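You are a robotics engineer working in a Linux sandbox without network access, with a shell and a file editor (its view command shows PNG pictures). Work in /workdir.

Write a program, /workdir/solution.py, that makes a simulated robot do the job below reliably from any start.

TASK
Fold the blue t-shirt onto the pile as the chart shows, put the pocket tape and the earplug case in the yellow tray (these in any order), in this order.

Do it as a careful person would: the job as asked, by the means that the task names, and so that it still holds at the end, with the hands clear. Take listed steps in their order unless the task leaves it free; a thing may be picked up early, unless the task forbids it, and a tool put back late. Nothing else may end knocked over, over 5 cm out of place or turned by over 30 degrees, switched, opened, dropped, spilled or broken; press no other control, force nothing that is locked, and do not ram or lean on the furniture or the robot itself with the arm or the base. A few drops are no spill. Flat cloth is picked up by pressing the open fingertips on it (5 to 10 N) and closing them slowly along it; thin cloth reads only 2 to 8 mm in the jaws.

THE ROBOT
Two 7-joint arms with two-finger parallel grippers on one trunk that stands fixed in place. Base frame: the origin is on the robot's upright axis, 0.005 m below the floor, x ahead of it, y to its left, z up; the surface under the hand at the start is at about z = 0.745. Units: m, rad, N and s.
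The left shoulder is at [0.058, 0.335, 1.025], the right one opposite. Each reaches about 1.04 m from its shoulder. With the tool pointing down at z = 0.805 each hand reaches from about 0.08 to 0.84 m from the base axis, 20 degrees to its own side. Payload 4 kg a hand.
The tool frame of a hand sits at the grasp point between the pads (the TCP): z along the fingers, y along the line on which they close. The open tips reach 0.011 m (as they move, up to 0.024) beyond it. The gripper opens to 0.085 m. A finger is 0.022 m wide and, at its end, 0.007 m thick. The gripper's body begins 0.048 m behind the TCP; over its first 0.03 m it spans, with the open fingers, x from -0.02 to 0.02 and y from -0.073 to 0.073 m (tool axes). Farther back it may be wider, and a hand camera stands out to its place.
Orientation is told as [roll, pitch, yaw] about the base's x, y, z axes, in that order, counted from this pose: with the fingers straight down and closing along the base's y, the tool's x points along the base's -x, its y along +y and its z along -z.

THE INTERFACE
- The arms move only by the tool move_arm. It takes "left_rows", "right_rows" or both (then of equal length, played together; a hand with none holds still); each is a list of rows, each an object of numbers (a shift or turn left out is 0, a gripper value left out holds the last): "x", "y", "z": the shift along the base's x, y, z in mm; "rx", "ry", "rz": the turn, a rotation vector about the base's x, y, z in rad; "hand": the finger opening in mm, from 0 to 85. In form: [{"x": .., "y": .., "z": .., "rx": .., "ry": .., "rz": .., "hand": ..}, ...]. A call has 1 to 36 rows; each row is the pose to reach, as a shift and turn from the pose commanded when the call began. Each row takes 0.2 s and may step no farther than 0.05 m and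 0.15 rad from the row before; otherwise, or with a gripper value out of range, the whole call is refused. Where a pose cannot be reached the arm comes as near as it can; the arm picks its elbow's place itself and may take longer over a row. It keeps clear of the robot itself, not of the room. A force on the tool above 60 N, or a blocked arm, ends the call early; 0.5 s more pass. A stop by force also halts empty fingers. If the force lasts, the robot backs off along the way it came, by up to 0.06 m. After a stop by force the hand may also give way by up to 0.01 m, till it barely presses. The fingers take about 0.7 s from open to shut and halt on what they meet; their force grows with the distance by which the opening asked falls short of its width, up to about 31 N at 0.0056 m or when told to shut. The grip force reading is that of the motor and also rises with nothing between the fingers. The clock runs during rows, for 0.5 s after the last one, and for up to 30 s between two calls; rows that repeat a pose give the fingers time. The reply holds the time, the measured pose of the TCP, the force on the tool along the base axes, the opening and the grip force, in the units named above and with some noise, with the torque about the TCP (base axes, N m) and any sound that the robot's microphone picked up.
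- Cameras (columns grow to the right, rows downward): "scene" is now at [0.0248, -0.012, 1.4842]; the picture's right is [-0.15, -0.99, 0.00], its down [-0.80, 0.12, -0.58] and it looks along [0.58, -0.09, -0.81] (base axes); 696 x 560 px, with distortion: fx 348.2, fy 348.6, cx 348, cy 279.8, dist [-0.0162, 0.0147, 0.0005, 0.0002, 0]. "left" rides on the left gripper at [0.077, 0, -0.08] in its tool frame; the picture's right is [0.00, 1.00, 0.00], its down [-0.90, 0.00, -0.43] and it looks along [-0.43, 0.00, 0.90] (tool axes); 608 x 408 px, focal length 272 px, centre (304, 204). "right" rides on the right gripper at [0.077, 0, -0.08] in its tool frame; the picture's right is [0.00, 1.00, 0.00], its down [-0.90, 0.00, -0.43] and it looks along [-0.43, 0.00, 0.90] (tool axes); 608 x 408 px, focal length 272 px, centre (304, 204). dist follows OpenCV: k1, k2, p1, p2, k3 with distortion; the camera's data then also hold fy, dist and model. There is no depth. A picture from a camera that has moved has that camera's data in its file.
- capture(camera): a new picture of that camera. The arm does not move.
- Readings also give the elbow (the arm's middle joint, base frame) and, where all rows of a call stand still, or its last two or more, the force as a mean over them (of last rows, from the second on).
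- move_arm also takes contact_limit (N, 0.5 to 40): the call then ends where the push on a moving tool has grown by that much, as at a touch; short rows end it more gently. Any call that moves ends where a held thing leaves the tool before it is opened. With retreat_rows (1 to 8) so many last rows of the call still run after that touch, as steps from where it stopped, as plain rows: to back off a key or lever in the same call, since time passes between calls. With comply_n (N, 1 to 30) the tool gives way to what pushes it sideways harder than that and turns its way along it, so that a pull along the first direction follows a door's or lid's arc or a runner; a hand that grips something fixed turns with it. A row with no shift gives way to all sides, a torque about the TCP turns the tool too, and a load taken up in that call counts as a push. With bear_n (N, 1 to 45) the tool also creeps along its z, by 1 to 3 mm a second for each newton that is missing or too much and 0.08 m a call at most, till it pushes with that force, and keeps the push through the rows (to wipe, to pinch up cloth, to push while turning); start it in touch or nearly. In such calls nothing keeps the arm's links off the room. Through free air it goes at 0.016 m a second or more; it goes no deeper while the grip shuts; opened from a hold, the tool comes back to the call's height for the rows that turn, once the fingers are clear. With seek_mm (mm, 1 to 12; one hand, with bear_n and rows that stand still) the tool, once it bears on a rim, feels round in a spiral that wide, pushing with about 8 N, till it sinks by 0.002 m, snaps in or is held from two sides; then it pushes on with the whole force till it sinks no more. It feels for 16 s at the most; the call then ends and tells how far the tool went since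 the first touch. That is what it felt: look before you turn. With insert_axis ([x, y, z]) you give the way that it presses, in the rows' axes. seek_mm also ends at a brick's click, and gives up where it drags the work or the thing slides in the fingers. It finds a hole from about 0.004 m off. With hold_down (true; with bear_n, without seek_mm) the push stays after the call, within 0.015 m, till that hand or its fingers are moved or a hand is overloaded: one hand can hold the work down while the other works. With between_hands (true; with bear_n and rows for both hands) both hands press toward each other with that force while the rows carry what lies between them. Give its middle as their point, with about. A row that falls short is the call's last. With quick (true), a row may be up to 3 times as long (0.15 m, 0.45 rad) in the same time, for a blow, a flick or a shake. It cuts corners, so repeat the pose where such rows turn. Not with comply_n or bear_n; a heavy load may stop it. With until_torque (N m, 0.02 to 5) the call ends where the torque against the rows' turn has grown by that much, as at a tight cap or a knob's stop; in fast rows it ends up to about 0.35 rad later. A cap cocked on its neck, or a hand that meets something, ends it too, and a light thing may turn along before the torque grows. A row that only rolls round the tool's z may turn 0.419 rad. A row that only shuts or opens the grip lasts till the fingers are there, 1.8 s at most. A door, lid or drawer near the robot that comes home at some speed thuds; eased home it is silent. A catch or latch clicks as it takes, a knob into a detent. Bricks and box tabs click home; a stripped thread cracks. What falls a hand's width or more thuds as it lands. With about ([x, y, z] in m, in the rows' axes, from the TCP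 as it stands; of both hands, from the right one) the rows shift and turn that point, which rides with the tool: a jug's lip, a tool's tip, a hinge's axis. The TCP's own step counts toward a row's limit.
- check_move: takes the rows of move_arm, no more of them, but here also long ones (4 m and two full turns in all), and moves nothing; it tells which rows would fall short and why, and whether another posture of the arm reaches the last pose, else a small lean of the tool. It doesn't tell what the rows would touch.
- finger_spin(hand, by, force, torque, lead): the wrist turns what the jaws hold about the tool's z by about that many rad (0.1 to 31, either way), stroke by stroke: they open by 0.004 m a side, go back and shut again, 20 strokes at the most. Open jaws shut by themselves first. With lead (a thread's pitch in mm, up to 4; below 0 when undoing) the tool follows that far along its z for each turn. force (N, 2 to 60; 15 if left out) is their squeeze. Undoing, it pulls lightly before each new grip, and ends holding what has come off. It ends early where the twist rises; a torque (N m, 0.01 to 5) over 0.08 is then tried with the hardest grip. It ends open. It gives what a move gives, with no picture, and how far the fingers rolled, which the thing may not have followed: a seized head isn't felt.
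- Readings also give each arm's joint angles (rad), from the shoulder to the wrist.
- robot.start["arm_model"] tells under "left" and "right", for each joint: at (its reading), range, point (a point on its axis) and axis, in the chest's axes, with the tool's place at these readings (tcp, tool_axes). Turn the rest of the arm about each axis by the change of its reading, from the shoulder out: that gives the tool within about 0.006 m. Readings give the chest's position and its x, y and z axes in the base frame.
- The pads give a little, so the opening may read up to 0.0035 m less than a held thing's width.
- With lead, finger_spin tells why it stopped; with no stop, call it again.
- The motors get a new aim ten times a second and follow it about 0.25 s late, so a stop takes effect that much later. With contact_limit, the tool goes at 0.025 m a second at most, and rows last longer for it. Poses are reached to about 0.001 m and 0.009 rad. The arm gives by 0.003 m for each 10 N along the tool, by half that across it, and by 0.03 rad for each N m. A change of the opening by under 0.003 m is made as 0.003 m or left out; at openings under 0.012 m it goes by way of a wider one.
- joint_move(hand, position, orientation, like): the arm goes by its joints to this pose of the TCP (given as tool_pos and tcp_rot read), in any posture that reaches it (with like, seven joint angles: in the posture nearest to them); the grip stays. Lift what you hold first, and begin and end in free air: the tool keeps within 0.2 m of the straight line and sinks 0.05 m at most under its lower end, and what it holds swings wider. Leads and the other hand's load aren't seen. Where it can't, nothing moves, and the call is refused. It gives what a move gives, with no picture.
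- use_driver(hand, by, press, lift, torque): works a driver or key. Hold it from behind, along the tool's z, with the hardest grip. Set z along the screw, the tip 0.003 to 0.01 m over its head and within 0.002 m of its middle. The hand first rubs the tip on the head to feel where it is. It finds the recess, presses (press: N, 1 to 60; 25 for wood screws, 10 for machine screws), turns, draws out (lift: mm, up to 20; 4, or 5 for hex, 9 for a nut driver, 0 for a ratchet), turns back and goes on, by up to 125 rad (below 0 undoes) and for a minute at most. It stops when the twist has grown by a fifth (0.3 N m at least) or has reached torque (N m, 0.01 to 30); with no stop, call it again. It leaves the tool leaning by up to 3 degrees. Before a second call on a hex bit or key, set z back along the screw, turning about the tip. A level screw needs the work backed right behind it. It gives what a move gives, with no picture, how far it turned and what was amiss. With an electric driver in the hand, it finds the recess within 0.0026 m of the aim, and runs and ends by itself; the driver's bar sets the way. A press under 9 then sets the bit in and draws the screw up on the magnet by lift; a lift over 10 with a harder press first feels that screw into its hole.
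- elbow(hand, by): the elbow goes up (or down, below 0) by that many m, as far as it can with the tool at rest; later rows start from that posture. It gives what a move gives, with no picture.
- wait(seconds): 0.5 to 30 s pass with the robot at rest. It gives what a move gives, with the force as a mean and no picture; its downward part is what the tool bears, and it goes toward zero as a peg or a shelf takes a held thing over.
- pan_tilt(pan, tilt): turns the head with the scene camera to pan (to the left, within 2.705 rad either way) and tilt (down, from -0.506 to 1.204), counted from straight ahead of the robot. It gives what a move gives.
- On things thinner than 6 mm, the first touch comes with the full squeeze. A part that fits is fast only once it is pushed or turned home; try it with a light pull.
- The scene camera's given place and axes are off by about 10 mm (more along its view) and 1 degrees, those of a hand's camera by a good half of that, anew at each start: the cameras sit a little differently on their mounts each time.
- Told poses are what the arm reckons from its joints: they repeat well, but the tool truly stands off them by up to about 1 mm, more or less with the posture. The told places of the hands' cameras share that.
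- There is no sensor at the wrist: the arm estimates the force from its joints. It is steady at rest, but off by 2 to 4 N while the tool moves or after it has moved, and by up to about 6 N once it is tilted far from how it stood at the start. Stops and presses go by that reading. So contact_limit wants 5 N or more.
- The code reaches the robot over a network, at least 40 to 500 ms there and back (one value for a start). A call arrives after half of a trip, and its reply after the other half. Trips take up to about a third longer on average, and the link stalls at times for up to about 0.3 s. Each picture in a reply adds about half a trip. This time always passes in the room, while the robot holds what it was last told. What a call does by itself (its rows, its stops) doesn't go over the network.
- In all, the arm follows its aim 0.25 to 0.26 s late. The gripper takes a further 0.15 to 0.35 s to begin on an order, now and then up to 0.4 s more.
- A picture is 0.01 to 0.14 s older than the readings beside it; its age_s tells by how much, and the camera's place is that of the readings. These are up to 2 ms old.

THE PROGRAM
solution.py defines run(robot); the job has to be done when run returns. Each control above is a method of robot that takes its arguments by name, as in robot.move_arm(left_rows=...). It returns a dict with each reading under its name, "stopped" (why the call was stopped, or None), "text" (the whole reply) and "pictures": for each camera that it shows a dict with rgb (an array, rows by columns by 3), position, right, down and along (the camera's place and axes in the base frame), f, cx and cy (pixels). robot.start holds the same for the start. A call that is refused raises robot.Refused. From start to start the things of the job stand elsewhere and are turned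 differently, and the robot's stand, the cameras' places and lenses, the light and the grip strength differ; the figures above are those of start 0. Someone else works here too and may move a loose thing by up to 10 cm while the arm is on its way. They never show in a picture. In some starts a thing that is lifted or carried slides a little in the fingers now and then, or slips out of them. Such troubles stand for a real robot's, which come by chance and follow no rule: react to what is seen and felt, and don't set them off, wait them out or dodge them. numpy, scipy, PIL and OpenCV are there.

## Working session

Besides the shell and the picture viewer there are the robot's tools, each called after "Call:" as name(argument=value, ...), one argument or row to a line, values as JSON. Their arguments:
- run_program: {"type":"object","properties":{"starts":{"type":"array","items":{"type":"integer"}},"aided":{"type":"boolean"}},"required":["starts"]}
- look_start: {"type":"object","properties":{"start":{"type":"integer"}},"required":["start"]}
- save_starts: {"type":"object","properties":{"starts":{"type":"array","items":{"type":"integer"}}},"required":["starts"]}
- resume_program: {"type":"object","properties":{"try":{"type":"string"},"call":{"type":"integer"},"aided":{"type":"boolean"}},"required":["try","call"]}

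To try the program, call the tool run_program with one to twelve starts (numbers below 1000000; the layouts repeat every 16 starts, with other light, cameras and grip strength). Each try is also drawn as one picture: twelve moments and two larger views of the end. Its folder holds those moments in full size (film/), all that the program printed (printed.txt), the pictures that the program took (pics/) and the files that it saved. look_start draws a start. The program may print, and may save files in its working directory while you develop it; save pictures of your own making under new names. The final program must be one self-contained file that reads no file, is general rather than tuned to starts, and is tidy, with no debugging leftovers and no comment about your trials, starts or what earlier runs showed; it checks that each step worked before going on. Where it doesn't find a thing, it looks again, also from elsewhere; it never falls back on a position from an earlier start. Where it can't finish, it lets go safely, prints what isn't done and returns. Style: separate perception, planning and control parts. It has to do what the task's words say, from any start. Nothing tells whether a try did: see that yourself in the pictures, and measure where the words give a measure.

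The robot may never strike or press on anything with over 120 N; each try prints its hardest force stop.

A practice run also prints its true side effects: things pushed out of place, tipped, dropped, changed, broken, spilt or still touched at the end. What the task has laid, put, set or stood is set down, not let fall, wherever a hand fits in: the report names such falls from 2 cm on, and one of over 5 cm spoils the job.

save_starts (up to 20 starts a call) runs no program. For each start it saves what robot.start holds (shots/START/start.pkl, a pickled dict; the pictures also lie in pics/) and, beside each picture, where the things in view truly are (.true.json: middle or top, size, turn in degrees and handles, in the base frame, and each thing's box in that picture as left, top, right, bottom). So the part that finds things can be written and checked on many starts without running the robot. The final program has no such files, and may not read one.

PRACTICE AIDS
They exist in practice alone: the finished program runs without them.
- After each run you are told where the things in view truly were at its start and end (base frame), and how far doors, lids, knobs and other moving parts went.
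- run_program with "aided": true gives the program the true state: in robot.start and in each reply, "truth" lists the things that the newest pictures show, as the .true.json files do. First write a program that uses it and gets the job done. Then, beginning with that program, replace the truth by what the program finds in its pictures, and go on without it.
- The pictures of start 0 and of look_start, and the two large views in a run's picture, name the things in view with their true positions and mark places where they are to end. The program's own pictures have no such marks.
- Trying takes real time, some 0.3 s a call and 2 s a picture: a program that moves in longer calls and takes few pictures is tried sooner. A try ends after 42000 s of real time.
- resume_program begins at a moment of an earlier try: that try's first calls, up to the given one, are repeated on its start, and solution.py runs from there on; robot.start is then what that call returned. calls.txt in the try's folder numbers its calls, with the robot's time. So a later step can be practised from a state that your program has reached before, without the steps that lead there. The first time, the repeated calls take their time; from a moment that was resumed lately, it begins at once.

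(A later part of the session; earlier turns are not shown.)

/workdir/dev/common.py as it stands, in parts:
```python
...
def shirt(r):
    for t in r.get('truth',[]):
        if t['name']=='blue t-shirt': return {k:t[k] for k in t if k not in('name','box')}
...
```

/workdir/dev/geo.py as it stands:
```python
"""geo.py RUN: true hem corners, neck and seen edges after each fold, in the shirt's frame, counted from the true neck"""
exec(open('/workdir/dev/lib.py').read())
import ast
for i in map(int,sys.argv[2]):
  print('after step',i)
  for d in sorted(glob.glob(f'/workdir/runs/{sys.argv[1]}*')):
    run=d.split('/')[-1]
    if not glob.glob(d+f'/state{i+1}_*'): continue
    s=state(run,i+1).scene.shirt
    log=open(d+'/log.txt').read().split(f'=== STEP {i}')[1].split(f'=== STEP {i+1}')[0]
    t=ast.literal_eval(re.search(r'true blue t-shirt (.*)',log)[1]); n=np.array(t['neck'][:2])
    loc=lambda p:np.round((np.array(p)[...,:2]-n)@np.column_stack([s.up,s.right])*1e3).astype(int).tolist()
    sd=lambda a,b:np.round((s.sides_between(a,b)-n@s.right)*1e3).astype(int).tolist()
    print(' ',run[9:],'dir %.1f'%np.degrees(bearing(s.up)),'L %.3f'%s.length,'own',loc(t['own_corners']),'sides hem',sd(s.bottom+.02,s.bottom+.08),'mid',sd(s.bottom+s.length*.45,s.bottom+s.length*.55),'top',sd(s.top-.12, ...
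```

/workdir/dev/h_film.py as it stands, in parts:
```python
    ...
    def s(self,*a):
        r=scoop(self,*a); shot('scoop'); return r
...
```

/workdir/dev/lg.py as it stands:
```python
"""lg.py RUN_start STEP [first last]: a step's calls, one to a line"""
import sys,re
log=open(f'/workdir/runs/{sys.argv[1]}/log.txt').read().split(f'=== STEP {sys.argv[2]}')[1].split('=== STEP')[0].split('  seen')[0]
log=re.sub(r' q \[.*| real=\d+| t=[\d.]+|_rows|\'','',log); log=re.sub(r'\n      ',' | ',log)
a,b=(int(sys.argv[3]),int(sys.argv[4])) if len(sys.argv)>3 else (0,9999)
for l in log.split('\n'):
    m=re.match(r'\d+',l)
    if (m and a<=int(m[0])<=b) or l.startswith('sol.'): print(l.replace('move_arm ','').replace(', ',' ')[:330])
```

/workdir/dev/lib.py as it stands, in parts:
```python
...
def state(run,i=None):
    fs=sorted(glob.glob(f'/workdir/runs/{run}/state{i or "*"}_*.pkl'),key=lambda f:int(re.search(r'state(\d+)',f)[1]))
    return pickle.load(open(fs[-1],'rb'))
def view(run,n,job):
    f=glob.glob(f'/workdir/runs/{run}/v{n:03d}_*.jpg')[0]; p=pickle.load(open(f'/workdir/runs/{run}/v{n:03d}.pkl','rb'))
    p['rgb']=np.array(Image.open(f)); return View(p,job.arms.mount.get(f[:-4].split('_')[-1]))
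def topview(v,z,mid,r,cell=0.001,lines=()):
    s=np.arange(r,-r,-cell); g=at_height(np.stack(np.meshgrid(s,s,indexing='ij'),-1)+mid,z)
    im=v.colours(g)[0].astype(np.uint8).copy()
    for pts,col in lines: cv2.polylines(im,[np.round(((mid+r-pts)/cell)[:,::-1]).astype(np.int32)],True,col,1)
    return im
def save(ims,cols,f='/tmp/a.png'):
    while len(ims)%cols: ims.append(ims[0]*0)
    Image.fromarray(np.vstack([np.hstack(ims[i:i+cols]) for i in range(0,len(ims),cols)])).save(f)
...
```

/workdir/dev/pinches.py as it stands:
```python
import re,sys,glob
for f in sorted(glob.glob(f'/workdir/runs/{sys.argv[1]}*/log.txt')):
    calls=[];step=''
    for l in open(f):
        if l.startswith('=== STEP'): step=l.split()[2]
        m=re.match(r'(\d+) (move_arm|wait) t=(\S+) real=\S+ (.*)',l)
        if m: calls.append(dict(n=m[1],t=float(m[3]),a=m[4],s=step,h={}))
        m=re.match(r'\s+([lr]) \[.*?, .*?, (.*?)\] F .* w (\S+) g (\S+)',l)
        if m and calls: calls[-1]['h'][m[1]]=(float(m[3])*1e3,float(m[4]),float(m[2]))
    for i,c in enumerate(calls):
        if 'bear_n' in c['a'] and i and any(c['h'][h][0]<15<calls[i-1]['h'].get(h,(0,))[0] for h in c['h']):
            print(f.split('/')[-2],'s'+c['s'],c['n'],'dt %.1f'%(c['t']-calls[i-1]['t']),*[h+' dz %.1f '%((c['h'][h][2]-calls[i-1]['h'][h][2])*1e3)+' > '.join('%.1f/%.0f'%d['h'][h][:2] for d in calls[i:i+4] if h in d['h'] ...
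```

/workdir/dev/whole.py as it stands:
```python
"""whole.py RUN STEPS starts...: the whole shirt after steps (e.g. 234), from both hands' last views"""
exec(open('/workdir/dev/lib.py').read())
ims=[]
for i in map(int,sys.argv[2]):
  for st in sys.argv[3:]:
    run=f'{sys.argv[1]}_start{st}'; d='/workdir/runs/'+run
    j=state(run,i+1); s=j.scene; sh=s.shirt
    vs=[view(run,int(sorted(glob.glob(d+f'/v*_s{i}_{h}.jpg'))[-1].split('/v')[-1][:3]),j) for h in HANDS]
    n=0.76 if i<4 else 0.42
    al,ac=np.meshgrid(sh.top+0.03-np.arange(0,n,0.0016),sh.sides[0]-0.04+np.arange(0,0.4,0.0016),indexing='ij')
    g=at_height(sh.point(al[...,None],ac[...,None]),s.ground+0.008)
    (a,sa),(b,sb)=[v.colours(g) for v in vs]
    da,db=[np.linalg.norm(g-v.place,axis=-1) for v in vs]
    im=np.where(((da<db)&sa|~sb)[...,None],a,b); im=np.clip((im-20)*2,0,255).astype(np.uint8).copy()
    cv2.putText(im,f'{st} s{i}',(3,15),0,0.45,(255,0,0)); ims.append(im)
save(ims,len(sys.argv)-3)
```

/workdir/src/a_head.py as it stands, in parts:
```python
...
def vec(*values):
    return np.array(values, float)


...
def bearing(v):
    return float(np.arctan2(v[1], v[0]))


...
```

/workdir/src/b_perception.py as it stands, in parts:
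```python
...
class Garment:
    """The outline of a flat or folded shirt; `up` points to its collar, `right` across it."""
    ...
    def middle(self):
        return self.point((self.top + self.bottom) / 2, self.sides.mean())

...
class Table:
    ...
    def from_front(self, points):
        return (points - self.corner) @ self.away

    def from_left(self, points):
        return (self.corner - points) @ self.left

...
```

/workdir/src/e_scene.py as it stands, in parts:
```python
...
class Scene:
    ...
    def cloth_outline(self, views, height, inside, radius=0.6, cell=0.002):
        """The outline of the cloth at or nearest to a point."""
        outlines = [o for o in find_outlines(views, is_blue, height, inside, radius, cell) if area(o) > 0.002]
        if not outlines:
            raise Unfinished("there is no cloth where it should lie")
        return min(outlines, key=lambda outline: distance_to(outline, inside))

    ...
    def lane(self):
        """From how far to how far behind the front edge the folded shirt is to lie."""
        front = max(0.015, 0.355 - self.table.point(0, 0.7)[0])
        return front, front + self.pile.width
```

Call:
run_program(
  starts=[49,50,51,52,53,54,55,56,58,60,61,62],
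  aided=true,
)

```text
start 49: the program ran to its end; ended at 632 s after 264 calls; force stops 0; side effects: none; picture: runs/023_start49/film.png
truly, at the start (base frame, m): blue t-shirt middle [0.723, -0.247, 0.745], its own corners (two of the hem, then the upper outer ends) [[0.937, -0.636, 0.745], [0.442, -0.59, 0.745], [0.379, -0.033, 0.744], [1.1, -0.099, 0.744]], the middle of its top edge [0.751, 0.065, 0.745], 100% lying open; pocket tape middle [0.423, 0.203, 0.756], turned -82.0 degrees; yellow tray top [0.567, 0.193, 0.747], turned -95.0 degrees; earplug case middle [0.41, 0.288, 0.753], turned -131.0 degrees; yellow tray middle [0.567, 0.193, 0.758], turned -95.0 degrees
truly, at the end (base frame, m): blue t-shirt middle [0.51, -0.769, 0.794], its own corners (two of the hem, then the upper outer ends) [[0.683, -0.774, 0.791], [0.618, -0.833, 0.797], [0.554, -0.702, 0.797], [0.498, -0.827, 0.791]], the middle of its top edge [0.672, -0.808, 0.787], 26% lying open; pocket tape middle [0.536, 0.193, 0.76], turned -5.0 degrees; yellow tray top [0.567, 0.192, 0.747], turned -95.0 degrees; earplug case middle [0.602, 0.188, 0.757], turned 175.0 degrees; folded t-shirt middle [0.525, -0.772, 0.772], turned -101.0 degrees; folded t-shirt middle [0.54, -0.786, 0.752], turned -103.0 degrees
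VARIANT 5.5
real 4126

start 50: the program ran to its end; ended at 511 s after 276 calls; force stops 0; side effects: none; picture: runs/023_start50/film.png
truly, at the start (base frame, m): blue t-shirt middle [0.692, -0.173, 0.75], its own corners (two of the hem, then the upper outer ends) [[0.978, -0.513, 0.749], [0.483, -0.565, 0.749], [0.313, -0.03, 0.749], [1.033, 0.045, 0.749]], the middle of its top edge [0.659, 0.138, 0.749], 100% lying open; pocket tape middle [0.325, 0.132, 0.761], turned -55.0 degrees; yellow tray top [0.454, 0.229, 0.752], turned -84.0 degrees; earplug case middle [0.308, 0.324, 0.758], turned -105.0 degrees; yellow tray middle [0.454, 0.229, 0.763], turned -84.0 degrees
truly, at the end (base frame, m): blue t-shirt middle [0.562, -0.734, 0.798], its own corners (two of the hem, then the upper outer ends) [[0.715, -0.645, 0.797], [0.718, -0.775, 0.797], [0.556, -0.671, 0.81], [0.597, -0.797, 0.794]], the middle of its top edge [0.733, -0.703, 0.796], 28% lying open; pocket tape middle [0.424, 0.229, 0.765], turned 5.0 degrees; yellow tray top [0.455, 0.23, 0.752], turned -85.0 degrees; earplug case middle [0.489, 0.234, 0.762], turned -175.0 degrees; folded t-shirt middle [0.587, -0.729, 0.777], turned -80.0 degrees; folded t-shirt middle [0.603, -0.727, 0.757], turned -82.0 degrees; yellow tray middle [0.455, 0.23, 0.763], turned -85.0 degrees
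VARIANT 5.5
real 3305

start 51: the program ran to its end; ended at 499 s after 275 calls; force stops 0; side effects: none; picture: runs/023_start51/film.png
truly, at the start (base frame, m): blue t-shirt middle [0.739, -0.257, 0.748], its own corners (two of the hem, then the upper outer ends) [[0.997, -0.617, 0.747], [0.5, -0.63, 0.747], [0.372, -0.084, 0.747], [1.096, -0.065, 0.747]], the middle of its top edge [0.731, 0.056, 0.747], 100% lying open; pocket tape middle [0.382, 0.165, 0.759], turned -97.0 degrees; yellow tray top [0.533, 0.163, 0.75], turned -89.0 degrees; earplug case middle [0.39, 0.321, 0.756], turned 120.0 degrees; yellow tray middle [0.533, 0.163, 0.761], turned -89.0 degrees
truly, at the end (base frame, m): blue t-shirt middle [0.553, -0.841, 0.796], its own corners (two of the hem, then the upper outer ends) [[0.697, -0.767, 0.801], [0.705, -0.854, 0.795], [0.565, -0.765, 0.805], [0.588, -0.905, 0.794]], the middle of its top edge [0.727, -0.822, 0.786], 28% lying open; pocket tape middle [0.502, 0.16, 0.763], turned 3.0 degrees; yellow tray top [0.533, 0.161, 0.75], turned -88.0 degrees; earplug case middle [0.57, 0.162, 0.76], turned 1.0 degrees
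VARIANT 4
real 3623

start 52: the program ran to its end; ended at 452 s after 251 calls; force stops 0; side effects: none; picture: runs/023_start52/film.png
truly, at the start (base frame, m): blue t-shirt middle [0.759, -0.153, 0.741], its own corners (two of the hem, then the upper outer ends) [[1.018, -0.513, 0.741], [0.521, -0.527, 0.741], [0.392, 0.019, 0.741], [1.116, 0.04, 0.741]], the middle of its top edge [0.75, 0.16, 0.741], 100% lying open; pocket tape middle [0.455, 0.119, 0.752], turned -89.0 degrees; yellow tray top [0.552, 0.266, 0.743], turned -88.0 degrees; earplug case middle [0.497, 0.417, 0.749], turned -22.0 degrees; yellow tray middle [0.552, 0.266, 0.754], turned -88.0 degrees
truly, at the end (base frame, m): blue t-shirt middle [0.563, -0.705, 0.79], its own corners (two of the hem, then the upper outer ends) [[0.722, -0.661, 0.804], [0.733, -0.726, 0.789], [0.568, -0.632, 0.793], [0.583, -0.776, 0.788]], the middle of its top edge [0.722, -0.688, 0.787], 26% lying open; pocket tape middle [0.521, 0.265, 0.756], turned 3.0 degrees; yellow tray top [0.552, 0.266, 0.743], turned -88.0 degrees; earplug case middle [0.588, 0.268, 0.753], turned 1.0 degrees; folded t-shirt middle [0.588, -0.705, 0.769], turned -88.0 degrees; folded t-shirt middle [0.607, -0.708, 0.748], turned -89.0 degrees; yellow tray middle [0.552, 0.266, 0.754], turned -88.0 degrees
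VARIANT 4
real 3788

start 53: the program ran to its end; ended at 699 s after 293 calls; force stops 0; side effects: none; picture: runs/023_start53/film.png
truly, at the start (base frame, m): blue t-shirt middle [0.683, -0.281, 0.741], its own corners (two of the hem, then the upper outer ends) [[0.932, -0.647, 0.74], [0.435, -0.649, 0.74], [0.32, -0.1, 0.74], [1.044, -0.097, 0.74]], the middle of its top edge [0.682, 0.032, 0.74], 100% lying open; pocket tape middle [0.359, 0.125, 0.752], turned -89.0 degrees; yellow tray top [0.486, 0.143, 0.743], turned -90.0 degrees; earplug case middle [0.395, 0.287, 0.749], turned -93.0 degrees; yellow tray middle [0.486, 0.143, 0.754], turned -90.0 degrees
truly, at the end (base frame, m): blue t-shirt middle [0.485, -0.852, 0.789], its own corners (two of the hem, then the upper outer ends) [[0.644, -0.793, 0.797], [0.635, -0.905, 0.794], [0.492, -0.767, 0.794], [0.512, -0.915, 0.793]], the middle of its top edge [0.648, -0.812, 0.786], 27% lying open; pocket tape middle [0.455, 0.143, 0.756], turned 0.0 degrees; yellow tray top [0.486, 0.143, 0.743], turned -90.0 degrees; earplug case middle [0.522, 0.143, 0.753], turned 0.0 degrees
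VARIANT 4
real 4575

start 54: the program ran to its end; ended at 620 s after 308 calls; force stops 0; side effects: none; picture: runs/023_start54/film.png
truly, at the start (base frame, m): blue t-shirt middle [0.732, -0.153, 0.744], its own corners (two of the hem, then the upper outer ends) [[0.989, -0.514, 0.744], [0.492, -0.526, 0.744], [0.366, 0.021, 0.744], [1.09, 0.038, 0.744]], the middle of its top edge [0.725, 0.16, 0.744], 100% lying open; pocket tape middle [0.396, 0.403, 0.755], turned 95.0 degrees; yellow tray top [0.527, 0.267, 0.746], turned -89.0 degrees; earplug case middle [0.382, 0.235, 0.752], turned -47.0 degrees; yellow tray middle [0.527, 0.267, 0.757], turned -89.0 degrees
truly, at the end (base frame, m): blue t-shirt middle [0.544, -0.734, 0.794], its own corners (two of the hem, then the upper outer ends) [[0.702, -0.673, 0.792], [0.657, -0.816, 0.794], [0.552, -0.679, 0.793], [0.567, -0.811, 0.791]], the middle of its top edge [0.718, -0.743, 0.783], 27% lying open; pocket tape middle [0.496, 0.264, 0.759], turned 2.0 degrees; yellow tray top [0.526, 0.265, 0.746], turned -88.0 degrees; earplug case middle [0.563, 0.266, 0.756], turned 2.0 degrees; folded t-shirt middle [0.569, -0.72, 0.772], turned -87.0 degrees; folded t-shirt middle [0.586, -0.723, 0.751], turned -89.0 degrees; yellow tray middle [0.526, 0.265, 0.757], turned -88.0 degrees
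VARIANT 4
real 4764

start 55: the program ran to its end; ended at 524 s after 268 calls; force stops 0; side effects: none; picture: runs/023_start55/film.png
truly, at the start (base frame, m): blue t-shirt middle [0.683, -0.25, 0.75], its own corners (two of the hem, then the upper outer ends) [[0.912, -0.63, 0.749], [0.415, -0.604, 0.749], [0.331, -0.049, 0.749], [1.054, -0.087, 0.749]], the middle of its top edge [0.699, 0.063, 0.749], 100% lying open; pocket tape middle [0.365, 0.161, 0.761], turned 124.0 degrees; yellow tray top [0.51, 0.185, 0.752], turned -93.0 degrees; earplug case middle [0.355, 0.285, 0.758], turned 135.0 degrees; yellow tray middle [0.51, 0.185, 0.763], turned -93.0 degrees
truly, at the end (base frame, m): blue t-shirt middle [0.469, -0.834, 0.799], its own corners (two of the hem, then the upper outer ends) [[0.626, -0.782, 0.797], [0.614, -0.895, 0.799], [0.469, -0.759, 0.807], [0.503, -0.906, 0.798]], the middle of its top edge [0.64, -0.811, 0.8], 26% lying open; pocket tape middle [0.475, 0.184, 0.765], turned 177.0 degrees; yellow tray top [0.511, 0.183, 0.752], turned -93.0 degrees; earplug case middle [0.543, 0.181, 0.762], turned 179.0 degrees; folded t-shirt middle [0.49, -0.827, 0.777], turned -84.0 degrees; folded t-shirt middle [0.506, -0.82, 0.757], turned -85.0 degrees
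VARIANT 4
real 3741

start 56: the program ran to its end; ended at 371 s after 176 calls; force stops 0; side effects: ww tray was pushed out of place; ww pile was pushed out of place; picture: runs/023_start56/film.png
truly, at the start (base frame, m): blue t-shirt middle [0.668, -0.274, 0.743], its own corners (two of the hem, then the upper outer ends) [[0.882, -0.663, 0.743], [0.387, -0.618, 0.743], [0.324, -0.06, 0.742], [1.045, -0.126, 0.742]], the middle of its top edge [0.696, 0.037, 0.743], 100% lying open; pocket tape middle [0.405, 0.045, 0.754], turned -56.0 degrees; yellow tray top [0.512, 0.166, 0.745], turned -95.0 degrees; earplug case middle [0.422, 0.3, 0.751], turned -6.0 degrees; yellow tray middle [0.512, 0.166, 0.756], turned -95.0 degrees
truly, at the end (base frame, m): blue t-shirt middle [0.551, 0.051, 0.752], its own corners (two of the hem, then the upper outer ends) [[0.61, 0.205, 0.746], [0.437, 0.178, 0.752], [0.64, 0.099, 0.746], [0.477, 0.109, 0.75]], the middle of its top edge [0.567, 0.232, 0.743], 27% lying open; pocket tape middle [0.741, 0.335, 0.754], turned 85.0 degrees; yellow tray top [0.886, 0.276, 0.745], turned -95.0 degrees; earplug case middle [0.736, 0.275, 0.751], turned 85.0 degrees; folded t-shirt middle [0.495, -0.349, 0.77], turned -102.0 degrees; folded t-shirt middle [0.509, -0.365, 0.75], turned -104.0 degrees
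VARIANT 5.5
FAILED in draw_pile_near Unfinished('the pile does not slide')
real 2234

start 58: the program ran to its end; ended at 507 s after 265 calls; force stops 0; side effects: none; picture: runs/023_start58/film.png
truly, at the start (base frame, m): blue t-shirt middle [0.769, -0.189, 0.742], its own corners (two of the hem, then the upper outer ends) [[1.022, -0.554, 0.742], [0.524, -0.559, 0.742], [0.406, -0.011, 0.741], [1.13, -0.003, 0.741]], the middle of its top edge [0.766, 0.124, 0.742], 100% lying open; pocket tape middle [0.483, 0.115, 0.753], turned -98.0 degrees; yellow tray top [0.57, 0.234, 0.744], turned -89.0 degrees; earplug case middle [0.405, 0.309, 0.75], turned -103.0 degrees; yellow tray middle [0.57, 0.234, 0.755], turned -89.0 degrees
truly, at the end (base frame, m): blue t-shirt middle [0.591, -0.753, 0.791], its own corners (two of the hem, then the upper outer ends) [[0.751, -0.765, 0.796], [0.714, -0.84, 0.797], [0.611, -0.684, 0.794], [0.589, -0.832, 0.788]], the middle of its top edge [0.748, -0.784, 0.786], 26% lying open; pocket tape middle [0.539, 0.235, 0.757], turned 0.0 degrees; yellow tray top [0.57, 0.234, 0.744], turned -90.0 degrees; earplug case middle [0.604, 0.235, 0.754], turned 0.0 degrees; folded t-shirt middle [0.602, -0.753, 0.769], turned -102.0 degrees; folded t-shirt middle [0.615, -0.76, 0.749], turned -104.0 degrees
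VARIANT 5.5
real 3727

start 60: the program ran to its end; ended at 508 s after 280 calls; force stops 0; side effects: none; picture: runs/023_start60/film.png
truly, at the start (base frame, m): blue t-shirt middle [0.762, -0.294, 0.751], its own corners (two of the hem, then the upper outer ends) [[0.992, -0.673, 0.751], [0.495, -0.649, 0.751], [0.41, -0.094, 0.75], [1.133, -0.13, 0.75]], the middle of its top edge [0.778, 0.019, 0.751], 100% lying open; pocket tape middle [0.456, 0.038, 0.762], turned -86.0 degrees; yellow tray top [0.589, 0.14, 0.753], turned -93.0 degrees; earplug case middle [0.491, 0.26, 0.759], turned -162.0 degrees; yellow tray middle [0.589, 0.14, 0.764], turned -93.0 degrees
truly, at the end (base frame, m): blue t-shirt middle [0.563, -0.852, 0.801], its own corners (two of the hem, then the upper outer ends) [[0.73, -0.813, 0.808], [0.754, -0.953, 0.801], [0.568, -0.776, 0.802], [0.587, -0.93, 0.811]], the middle of its top edge [0.718, -0.83, 0.816], 26% lying open; pocket tape middle [0.557, 0.144, 0.766], turned -5.0 degrees; yellow tray top [0.588, 0.141, 0.753], turned -94.0 degrees; earplug case middle [0.62, 0.14, 0.763], turned 176.0 degrees
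VARIANT 5.5
real 4363

start 61: the program ran to its end; ended at 640 s after 282 calls; force stops 0; side effects: none; picture: runs/023_start61/film.png
truly, at the start (base frame, m): blue t-shirt middle [0.714, -0.199, 0.741], its own corners (two of the hem, then the upper outer ends) [[0.962, -0.567, 0.74], [0.465, -0.566, 0.74], [0.352, -0.016, 0.74], [1.076, -0.017, 0.74]], the middle of its top edge [0.714, 0.114, 0.74], 100% lying open; pocket tape middle [0.372, 0.381, 0.751], turned -125.0 degrees; yellow tray top [0.519, 0.226, 0.742], turned -90.0 degrees; earplug case middle [0.449, 0.094, 0.748], turned 162.0 degrees; yellow tray middle [0.519, 0.226, 0.753], turned -90.0 degrees
truly, at the end (base frame, m): blue t-shirt middle [0.538, -0.767, 0.789], its own corners (two of the hem, then the upper outer ends) [[0.712, -0.767, 0.792], [0.62, -0.904, 0.79], [0.554, -0.707, 0.797], [0.545, -0.841, 0.787]], the middle of its top edge [0.702, -0.816, 0.786], 27% lying open; pocket tape middle [0.486, 0.224, 0.755], turned 180.0 degrees; yellow tray top [0.518, 0.225, 0.742], turned -90.0 degrees; earplug case middle [0.555, 0.224, 0.752], turned 180.0 degrees; folded t-shirt middle [0.553, -0.77, 0.768], turned -106.0 degrees; folded t-shirt middle [0.565, -0.773, 0.748], turned -108.0 degrees
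VARIANT 5.5
real 4089

start 62: the program ran to its end; ended at 496 s after 263 calls; force stops 0; side effects: none; picture: runs/023_start62/film.png
truly, at the start (base frame, m): blue t-shirt middle [0.776, -0.238, 0.752], its own corners (two of the hem, then the upper outer ends) [[1.011, -0.614, 0.751], [0.513, -0.596, 0.751], [0.421, -0.042, 0.751], [1.144, -0.069, 0.751]], the middle of its top edge [0.787, 0.075, 0.751], 100% lying open; pocket tape middle [0.438, 0.088, 0.762], turned -77.0 degrees; yellow tray top [0.596, 0.194, 0.753], turned -92.0 degrees; earplug case middle [0.429, 0.166, 0.759], turned -120.0 degrees; yellow tray middle [0.596, 0.194, 0.764], turned -92.0 degrees
truly, at the end (base frame, m): blue t-shirt middle [0.554, -0.789, 0.8], its own corners (two of the hem, then the upper outer ends) [[0.719, -0.734, 0.799], [0.68, -0.892, 0.802], [0.579, -0.711, 0.812], [0.567, -0.861, 0.798]], the middle of its top edge [0.721, -0.786, 0.799], 28% lying open; pocket tape middle [0.564, 0.194, 0.766], turned -2.0 degrees; yellow tray top [0.597, 0.193, 0.753], turned -92.0 degrees; earplug case middle [0.63, 0.191, 0.763], turned 178.0 degrees; folded t-shirt middle [0.579, -0.789, 0.779], turned -89.0 degrees; folded t-shirt middle [0.595, -0.789, 0.759], turned -90.0 degrees
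VARIANT 5.5
real 3680
```

```bash
cd /workdir && python3 dev/stack.py 023 | cut -c5-; python3 dev/geo.py 023 34; python3 dev/lg.py 023_start56 5 | grep -v capture | cut -c1-110
```

```text
start49 pile 0.352 0.271 stack 0.352 0.276 corners [[-156, -140], [-165, 134], [156, 120], [169, -115]] hem [[157, -29], [106, 41]] neck [154, 7] top 33 true pile [[3, 1]]
start50 pile 0.349 0.269 stack 0.343 0.289 corners [[151, -146], [-172, -140], [-169, 136], [152, 134]] hem [[145, -63], [126, 65]] neck [153, -2] top 34 true pile [[5, -1]]
start51 pile 0.354 0.271 stack 0.355 0.282 corners [[-162, -138], [-159, 137], [176, 111], [148, -138]] hem [[144, -50], [139, 37]] neck [164, 9] top 35 true pile [[1, 2]]
start52 pile 0.350 0.268 stack 0.343 0.269 corners [[146, -134], [-173, -134], [-171, 130], [152, 125]] hem [[136, -40], [144, 26]] neck [134, -13] top 38 true pile [[0, 0]]
start53 pile 0.353 0.270 stack 0.344 0.279 corners [[152, -135], [-172, -139], [-168, 136], [152, 131]] hem [[147, -35], [121, 74]] neck [148, -15] top 32 true pile [[1, -4]]
start54 pile 0.354 0.271 stack 0.352 0.285 corners [[-170, -137], [-174, 138], [146, 130], [143, -133]] hem [[135, -47], [85, 94]] neck [148, 23] top 39 true pile [[1, -5]]
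start55 pile 0.351 0.270 stack 0.345 0.271 corners [[154, -134], [-171, -122], [-160, 140], [157, 127]] hem [[146, -32], [122, 78]] neck [156, -2] top 36 true pile [[4, -1]]
start58 pile 0.348 0.268 stack 0.352 0.275 corners [[-151, -142], [-156, 133], [155, 131], [164, -129]] hem [[150, -23], [130, 56]] neck [150, -5] top 37 true pile [[3, -2]]
start60 pile 0.348 0.268 stack 0.351 0.269 corners [[160, -126], [-174, -115], [-152, 147], [165, 131]] hem [[153, -16], [164, 123]] neck [139, 0] top 38 true pile [[7, 1]]
start61 pile 0.351 0.270 stack 0.348 0.274 corners [[-164, -140], [-166, 133], [151, 128], [164, -132]] hem [[154, -48], [103, 108]] neck [157, 1] top 34 true pile [[3, -1]]
start62 pile 0.351 0.269 stack 0.345 0.286 corners [[146, -144], [-174, -139], [-173, 137], [143, 135]] hem [[143, -53], [100, 104]] neck [144, -2] top 35 true pile [[2, 0]]
after step 3
  49 dir 84.3 L 0.683 own [[-672, 26], [-658, -23], [-126, 74], [-150, -79]] sides hem [-133, 125] mid [-138, 130] top [-139, 127] neck seen -3
  50 dir 96.5 L 0.695 own [[-676, 46], [-659, -33], [-125, 83], [-138, -78]] sides hem [-129, 140] mid [-132, 138] top [-128, 136] neck seen 3
  51 dir 91.9 L 0.689 own [[-668, 58], [-675, -20], [-125, 94], [-135, -62]] sides hem [-126, 148] mid [-122, 151] top [-122, 144] neck seen 4
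  52 dir 91.9 L 0.686 own [[-666, 28], [-669, -17], [-127, 89], [-136, -75]] sides hem [-126, 130] mid [-124, 139] top [-125, 136] neck seen 2
  53 dir 90.2 L 0.694 own [[-669, 25], [-671, -31], [-129, 81], [-135, -85]] sides hem [-133, 129] mid [-136, 134] top [-129, 130] neck seen 2
  54 dir 92.1 L 0.696 own [[-675, 45], [-669, -26], [-124, 78], [-140, -75]] sides hem [-135, 142] mid [-134, 140] top [-130, 136] neck seen 1
  55 dir 85.9 L 0.688 own [[-672, 36], [-662, -30], [-129, 82], [-136, -82]] sides hem [-125, 128] mid [-130, 135] top [-130, 131] neck seen -0
  56 dir 85.8 L 0.695 own [[-675, 41], [-668, -28], [-129, 85], [-137, -79]] sides hem [-132, 143] mid [-130, 131] top [-131, 130] neck seen -0
  58 dir 89.2 L 0.687 own [[-668, 30], [-664, -20], [-129, 85], [-135, -82]] sides hem [-127, 127] mid [-131, 134] top [-130, 128] neck seen -1
  60 dir 85.8 L 0.691 own [[-667, 9], [-670, -31], [-132, 78], [-136, -96]] sides hem [-134, 117] mid [-134, 123] top [-135, 119] neck seen -1
  61 dir 89.3 L 0.687 own [[-673, 42], [-668, -19], [-128, 85], [-135, -73]] sides hem [-124, 136] mid [-128, 138] top [-125, 137] neck seen 2
  62 dir 89.0 L 0.690 own [[-673, 43], [-670, -30], [-128, 82], [-140, -85]] sides hem [-137, 135] mid [-135, 127] top [-134, 122] neck seen -2
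after step 4
  49 dir 85.1 L 0.347 own [[-21, 31], [-56, -51], [-125, 72], [-134, -81]] sides hem [-144, 139] mid [-142, 130] top [-140, 126] neck seen -3
  50 dir 97.0 L 0.358 own [[-26, 59], [-44, -72], [-124, 84], [-136, -78]] sides hem [-141, 147] mid [-147, 149] top [-140, 148] neck seen 2
  51 dir 94.1 L 0.358 own [[-36, 72], [-33, -34], [-126, 90], [-130, -65]] sides hem [-132, 155] mid [-130, 154] top [-131, 152] neck seen 5
  52 dir 95.3 L 0.352 own [[-21, 61], [-17, -37], [-128, 82], [-125, -81]] sides hem [-137, 135] mid [-135, 132] top [-135, 131] neck seen 4
  53 dir 92.1 L 0.361 own [[-26, 32], [-44, -93], [-130, 77], [-129, -90]] sides hem [-149, 132] mid [-151, 127] top [-146, 128] neck seen 3
  54 dir 92.1 L 0.371 own [[-42, 72], [-74, -77], [-118, 81], [-137, -70]] sides hem [-123, 160] mid [-126, 162] top [-124, 162] neck seen 3
  55 dir 87.4 L 0.352 own [[-27, 33], [-46, -89], [-128, 79], [-125, -85]] sides hem [-139, 135] mid [-138, 134] top [-134, 130] neck seen 0
  56 dir 86.3 L 0.361 own [[-24, 45], [-62, -126], [-128, 81], [-129, -82]] sides hem [-142, 139] mid [-140, 128] top [-145, 127] neck seen -1
  58 dir 91.5 L 0.353 own [[-22, 36], [-31, -69], [-130, 80], [-127, -87]] sides hem [-145, 134] mid [-141, 130] top [-135, 127] neck seen 0
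  60 dir 85.6 L 0.349 own [[-8, 13], [1, -131], [-129, 76], [-131, -97]] sides hem [-137, 130] mid [-134, 128] top [-132, 124] neck seen -15
  61 dir 90.0 L 0.354 own [[-22, 59], [-66, -108], [-126, 82], [-128, -77]] sides hem [-134, 142] mid [-130, 140] top [-126, 138] neck seen 2
  62 dir 89.3 L 0.356 own [[-28, 58], [-65, -109], [-127, 83], [-136, -83]] sides hem [-137, 143] mid [-140, 138] top [-136, 136] neck seen -2
144 {left: 8} | l [0.3896 0.5304 1.0694] F [1.7 0.0 0.5] w 0.0851 g 0.0
145 {right: 17} | r [0.418 -0.8175 1.1362] F [-0.5 1.5 0.5] w 0.0851 g 0.2
146 joint_move {hand: right} | r [0.4184 -0.8173 1.1374] F [0.3 -1.1 -0.8] w 0.0851 g 0.0
148 {right: 15} | r [0.5078 -0.7476 0.8738] F [-0.5 -0.4 1.8] w 0.0851 g 0.1
149 {right: 3} | r [0.5086 -0.7474 0.7953] F [0.2 -2.4 1.5] w 0.0851 g 0.1
150 {right: 3 bear_n: 5} | r [0.5083 -0.7476 0.7917] F [-1.3 -1.1 2.1] w 0.0851 g 0.0
151 {right: 3 bear_n: 5} | r [0.509 -0.7469 0.7902] F [-0.9 0.1 2.9] w 0.0851 g 0.1
152 {right: 28 bear_n: 5} | r [0.5123 -0.2494 0.7887] F [-0.1 -2.2 2.4] w 0.0851 g 0.3
153 {right: 16} | r [0.4219 -0.3202 1.1365] F [0.9 -1.7 0.1] w 0.0851 g 0.1
154 joint_move {hand: right} | r [0.4224 -0.3199 1.1365] F [-0.7 -0.7 1.0] w 0.0851 g 0.2
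156 {right: 11} | r [0.5206 -0.3036 0.8743] F [-0.5 0.4 3.2] w 0.0851 g 0.1
157 {right: 3} | r [0.5212 -0.3036 0.795] F [-1.4 1.4 3.3] w 0.0851 g 0.0
158 {right: 3 bear_n: 5} | r [0.5207 -0.3037 0.7928] F [0.8 0.9 3.4] w 0.0851 g 0.1
159 {right: 4 bear_n: 5} | r [0.5435 -0.254 0.7901] F [-0.6 -1.8 3.4] w 0.0851 g 0.5
160 {right: 12} | r [0.4245 -0.3179 1.1372] F [0.4 0.2 1.5] w 0.0851 g 0.0
162 {right: 11} | r [0.5237 -0.3007 0.8731] F [1.0 -2.2 2.3] w 0.0851 g 0.1
163 {right: 3} | r [0.5226 -0.3012 0.7946] F [0.8 0.6 2.2] w 0.0851 g 0.0
164 {right: 3 bear_n: 5} | r [0.5231 -0.3015 0.7927] F [-0.3 0.9 1.2] w 0.0851 g 0.0
165 {right: 3 bear_n: 5} | r [0.5449 -0.2552 0.7901] F [0.9 -2.1 2.3] w 0.0851 g 0.0
166 {right: 12} | r [0.425 -0.3188 1.1359] F [-0.2 0.9 -0.6] w 0.0851 g 0.1
168 {right: 10} | r [0.5358 -0.2951 0.8743] F [0.1 -0.5 1.9] w 0.0851 g 0.0
169 {right: 3} | r [0.5353 -0.2954 0.7955] F [0.6 0.5 2.0] w 0.0851 g 0.1
170 {right: 3 bear_n: 5} | r [0.5348 -0.2961 0.7924] F [-0.4 -0.2 2.8] w 0.0851 g 0.0
171 {right: 3 bear_n: 5} | r [0.5576 -0.2645 0.7901] F [0.2 -1.9 3.9] w 0.0851 g 0.3
172 {right: 11} | r [0.4267 -0.3228 1.1371] F [-0.3 -0.5 0.4] w 0.0851 g 0.1
sol.Unfinished: the pile does not slide
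```

View /tmp/a.png

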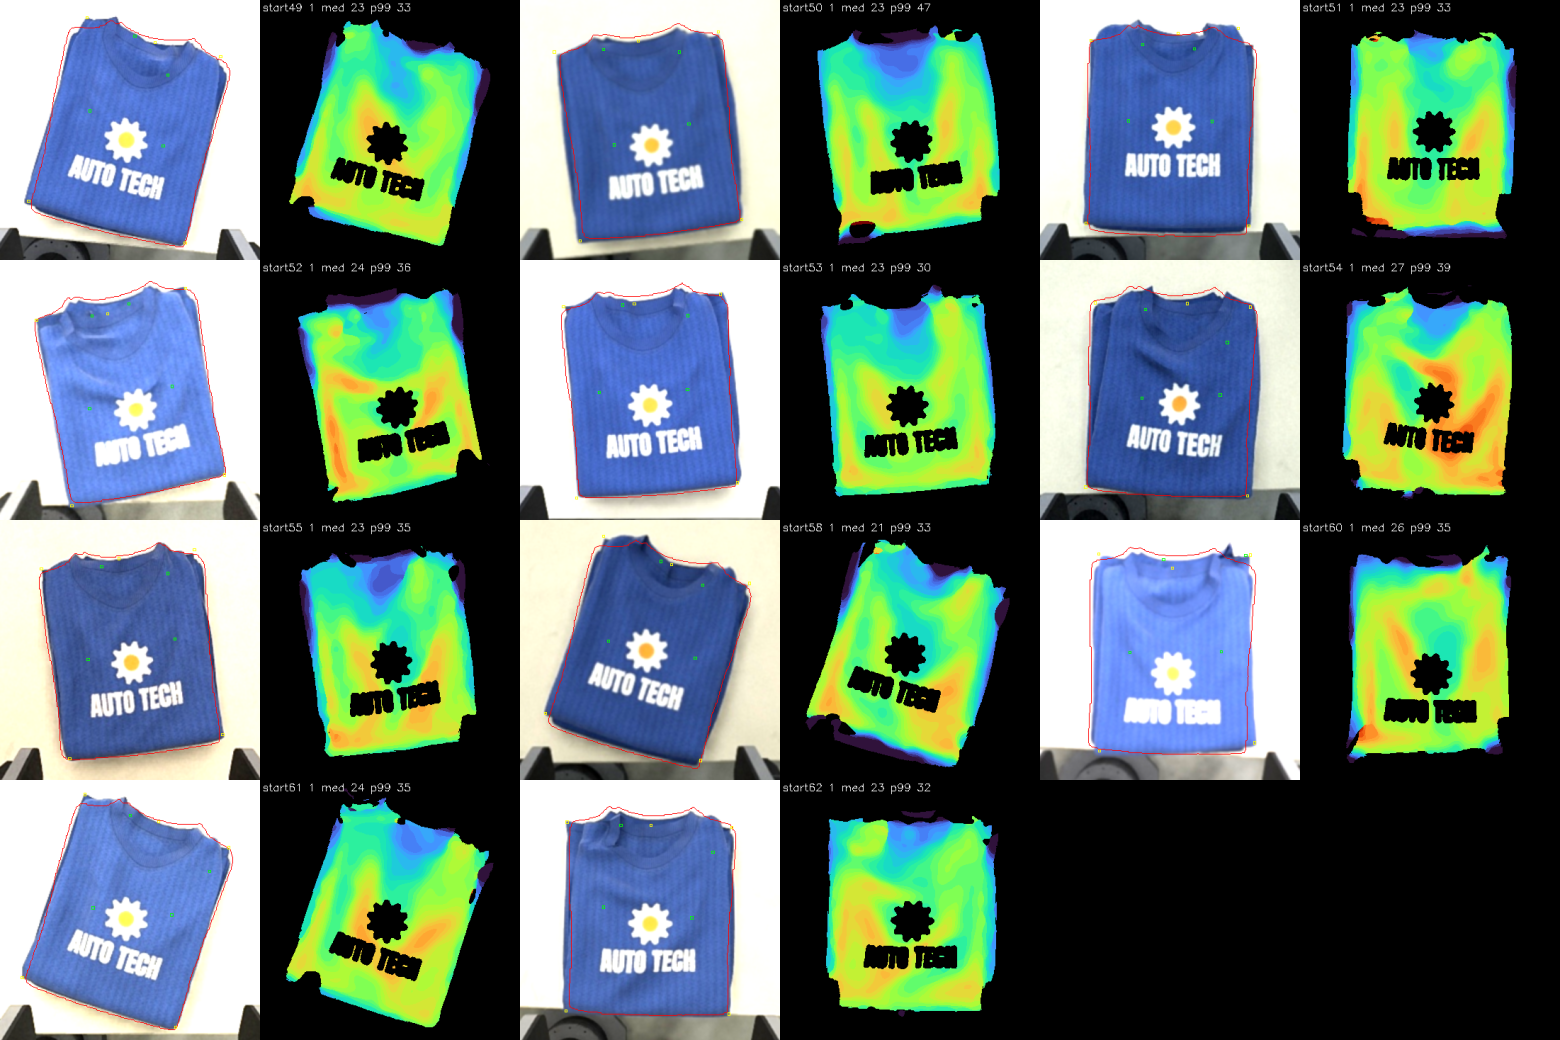

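```bash
cd /workdir && python3 dev/pinches.py 023 | grep -v " s2 \| s3 " | cut -c10-130; python3 dev/pinches.py 023 | awk '{print $1,$2}' | uniq -c | grep -v " 1 023"; cat > /tmp/p.py <<'E'
exec(open('/workdir/dev/lib.py').read())
run='023_start56'; j=state(run,5); s=j.scene; ims=[]
for f in sorted(glob.glob(f'/workdir/runs/{run}/v*_s5_right.jpg'))[1:5]:
    v=view(run,int(f.split('/v')[-1][:3]),j); o=s.cloth_outline([v],s.pile_top-0.008,vec(0.5,-0.35),0.35,0.0015); g=Garment(o,s.table.away)
    print(g.middle(),np.degrees(bearing(g.up)),s.table.from_left(o).min()-s.table.from_left(s.shirt.outline).max(),s.table.from_front(o).min(),s.lane())
    ims.append(topview(v,s.pile_top,vec(0.52,-0.3),0.3,0.0016,[(o,(255,0,0))]))
save(ims,4)
E
python3 /tmp/p.py; cp /tmp/a.png /tmp/b.png; python3 dev/whole.py 023 4 49 50 51 52 53 54; cp /tmp/a.png /tmp/c.png;  python3 dev/whole.py 023 4 55 56 58 60 61 62; python3 -c "
from PIL import Image; import numpy as np
Image.fromarray(np.vstack([np.array(Image.open(f'/tmp/{c}.png'))[:,:1500] for c in 'bca'])).save('/tmp/a.png')"
```

```text
49 s4 130 dt 2.8 l dz 1.1 3.9/10 > 3.1/44 > 3.1/44 | r dz 0.6 4.7/10 > 4.4/9 > 3.6/44 > 3.1/44 |
49 s6 167 dt 3.8 l dz 14.1 8.3/44 > 8.1/42 > 7.5/42 > 7.5/42 | r dz 13.2 8.3/41 > 8.1/40 > 8.1/39 > 7.5/37 |
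50 s4 134 dt 1.8 l dz 0.3 4.1/24 > 4.1/23 | r dz 1.1 4.9/4 > 4.9/4 > 4.1/24 > 3.5/24 |
50 s6 178 dt 4.3 l dz 14.0 11.9/22 > 10.8/20 > 10.0/18 > 9.7/17 | r dz 13.4 8.4/24 > 8.1/23 > 8.1/24 > 7.6/22 |
51 s4 141 dt 1.7 l dz 0.3 5.0/6 > 4.3/5 > 3.3/21 > 3.3/20 | r dz 1.0 4.3/21 > 4.0/21 |
51 s6 179 dt 3.9 l dz 13.2 11.2/20 > 10.6/17 > 9.9/17 > 9.6/16 | r dz 13.1 10.6/18 > 9.6/17 > 9.6/17 > 8.9/15 |
52 s4 132 dt 2.3 l dz 0.4 5.8/2 > 3.2/20 > 3.2/21 > 3.2/21 | r dz 0.8 4.0/21 > 4.0/21 > 4.0/21 |
52 s6 163 dt 4.3 l dz 12.4 10.4/20 > 9.7/20 > 9.7/19 > 8.6/18 | r dz 13.4 9.7/19 > 8.6/18 > 8.6/18 > 7.9/16 |
53 s4 137 dt 2.2 l dz 0.9 2.0/42 > 2.0/42 | r dz 1.0 4.8/7 > 4.8/6 > 3.6/41 > 3.6/42 |
53 s4 151 dt 2.9 l dz 1.7 4.0/42 > 4.0/42 > 4.0/42 > 3.6/42 |
53 s6 194 dt 4.1 l dz 15.1 8.0/41 > 7.6/40 > 7.2/40 > 7.2/38 | r dz 13.8 8.4/38 > 8.0/36 > 8.0/36 > 7.6/34 |
54 s4 132 dt 2.5 l dz 0.7 6.7/4 > 4.1/18 > 3.6/18 > 3.6/17 | r dz 0.8 3.1/25 > 3.1/25 > 3.1/24 |
54 s6 169 dt 4.0 l dz 9.8 6.0/18 > 6.0/19 > 6.0/18 | r dz 12.8 9.1/25 > 8.9/25 |
54 s6 181 dt 4.2 l dz 9.5 1.9/24 > 1.7/24 > 1.7/25 |
54 s6 193 dt 4.4 l dz 9.6 2.9/25 > 2.9/25 > 2.9/25 |
54 s6 217 dt 3.6 l dz 12.5 10.1/23 > 8.9/20 > 8.4/20 > 7.9/18 | r dz 14.5 9.6/23 > 8.9/22 > 8.9/21 > 7.9/20 |
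55 s4 134 dt 2.0 l dz 0.8 4.7/7 > 4.4/5 > 3.1/31 > 3.1/30 | r dz 1.3 5.2/5 > 4.7/5 > 3.6/31 > 3.6/31 |
55 s6 171 dt 3.9 l dz 14.4 10.4/28 > 9.6/25 > 8.8/24 > 8.8/23 | r dz 14.4 9.6/30 > 8.8/28 > 8.8/27 > 8.3/26 |
56 s4 130 dt 2.4 l dz 0.6 4.4/9 > 3.3/31 > 3.3/31 | r dz 1.9 5.9/8 > 5.3/7 > 3.3/32 > 3.3/32 |
58 s4 138 dt 1.8 l dz 0.6 2.9/33 > 2.9/34 | r dz 1.3 5.3/5 > 4.8/5 > 3.6/34 > 3.6/34 |
58 s6 171 dt 3.5 l dz 12.8 7.9/31 > 7.7/29 > 7.2/28 > 6.7/27 | r dz 13.6 8.9/34 > 7.9/31 > 7.9/32 > 7.7/30 |
60 s4 130 dt 1.7 l dz 0.8 3.9/4 > 3.5/3 > 2.3/28 | r dz 0.4 7.4/15 > 7.4/14 > 7.4/13 |
60 s4 147 dt 1.9 l dz 2.4 2.7/28 > 2.7/28 > 2.7/28 > 2.7/28 |
60 s6 185 dt 4.3 l dz 13.5 9.4/28 > 8.6/27 > 8.6/27 > 8.2/26 | r dz 16.2 10.9/26 > 9.7/24 > 9.4/22 > 9.0/21 |
61 s4 128 dt 2.3 l dz 1.4 3.6/25 > 3.6/25 | r dz 1.4 4.8/6 > 4.4/6 > 3.2/25 > 3.2/25 |
61 s6 165 dt 4.8 l dz 13.2 9.2/24 > 8.8/22 > 8.8/22 > 8.5/21 | r dz 13.3 8.8/25 > 8.1/25 > 8.1/24 > 7.5/23 |
62 s4 130 dt 2.3 l dz 0.5 4.3/6 > 4.3/5 > 3.5/20 > 3.5/21 | r dz 3.1 5.1/13 > 3.1/21 > 2.7/21 |
62 s6 162 dt 4.0 l dz 12.8 8.6/19 > 8.2/18 > 7.4/18 > 7.0/17 | r dz 13.0 10.9/21 > 9.7/18 > 9.4/18 > 8.6/16 |
      2 023_start53 s4
      4 023_start54 s6
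      2 023_start60 s4
[ 0.492 -0.367] -10.473458035841755 0.11124945928194357 0.05333206199648638 (np.float64(0.09626354201515647), np.float64(0.3660641065684041))
[ 0.493 -0.364] -10.817232712920262 0.10777913121920896 0.05345204727374045 (np.float64(0.09626354201515647), np.float64(0.3660641065684041))
[ 0.495 -0.353] -12.192331421234188 0.09270721117336306 0.05213220922394553 (np.float64(0.09626354201515647), np.float64(0.3660641065684041))
[ 0.496 -0.352] -11.963148303181885 0.09246724061885486 0.05386737325531283 (np.float64(0.09626354201515647), np.float64(0.3660641065684041))
```

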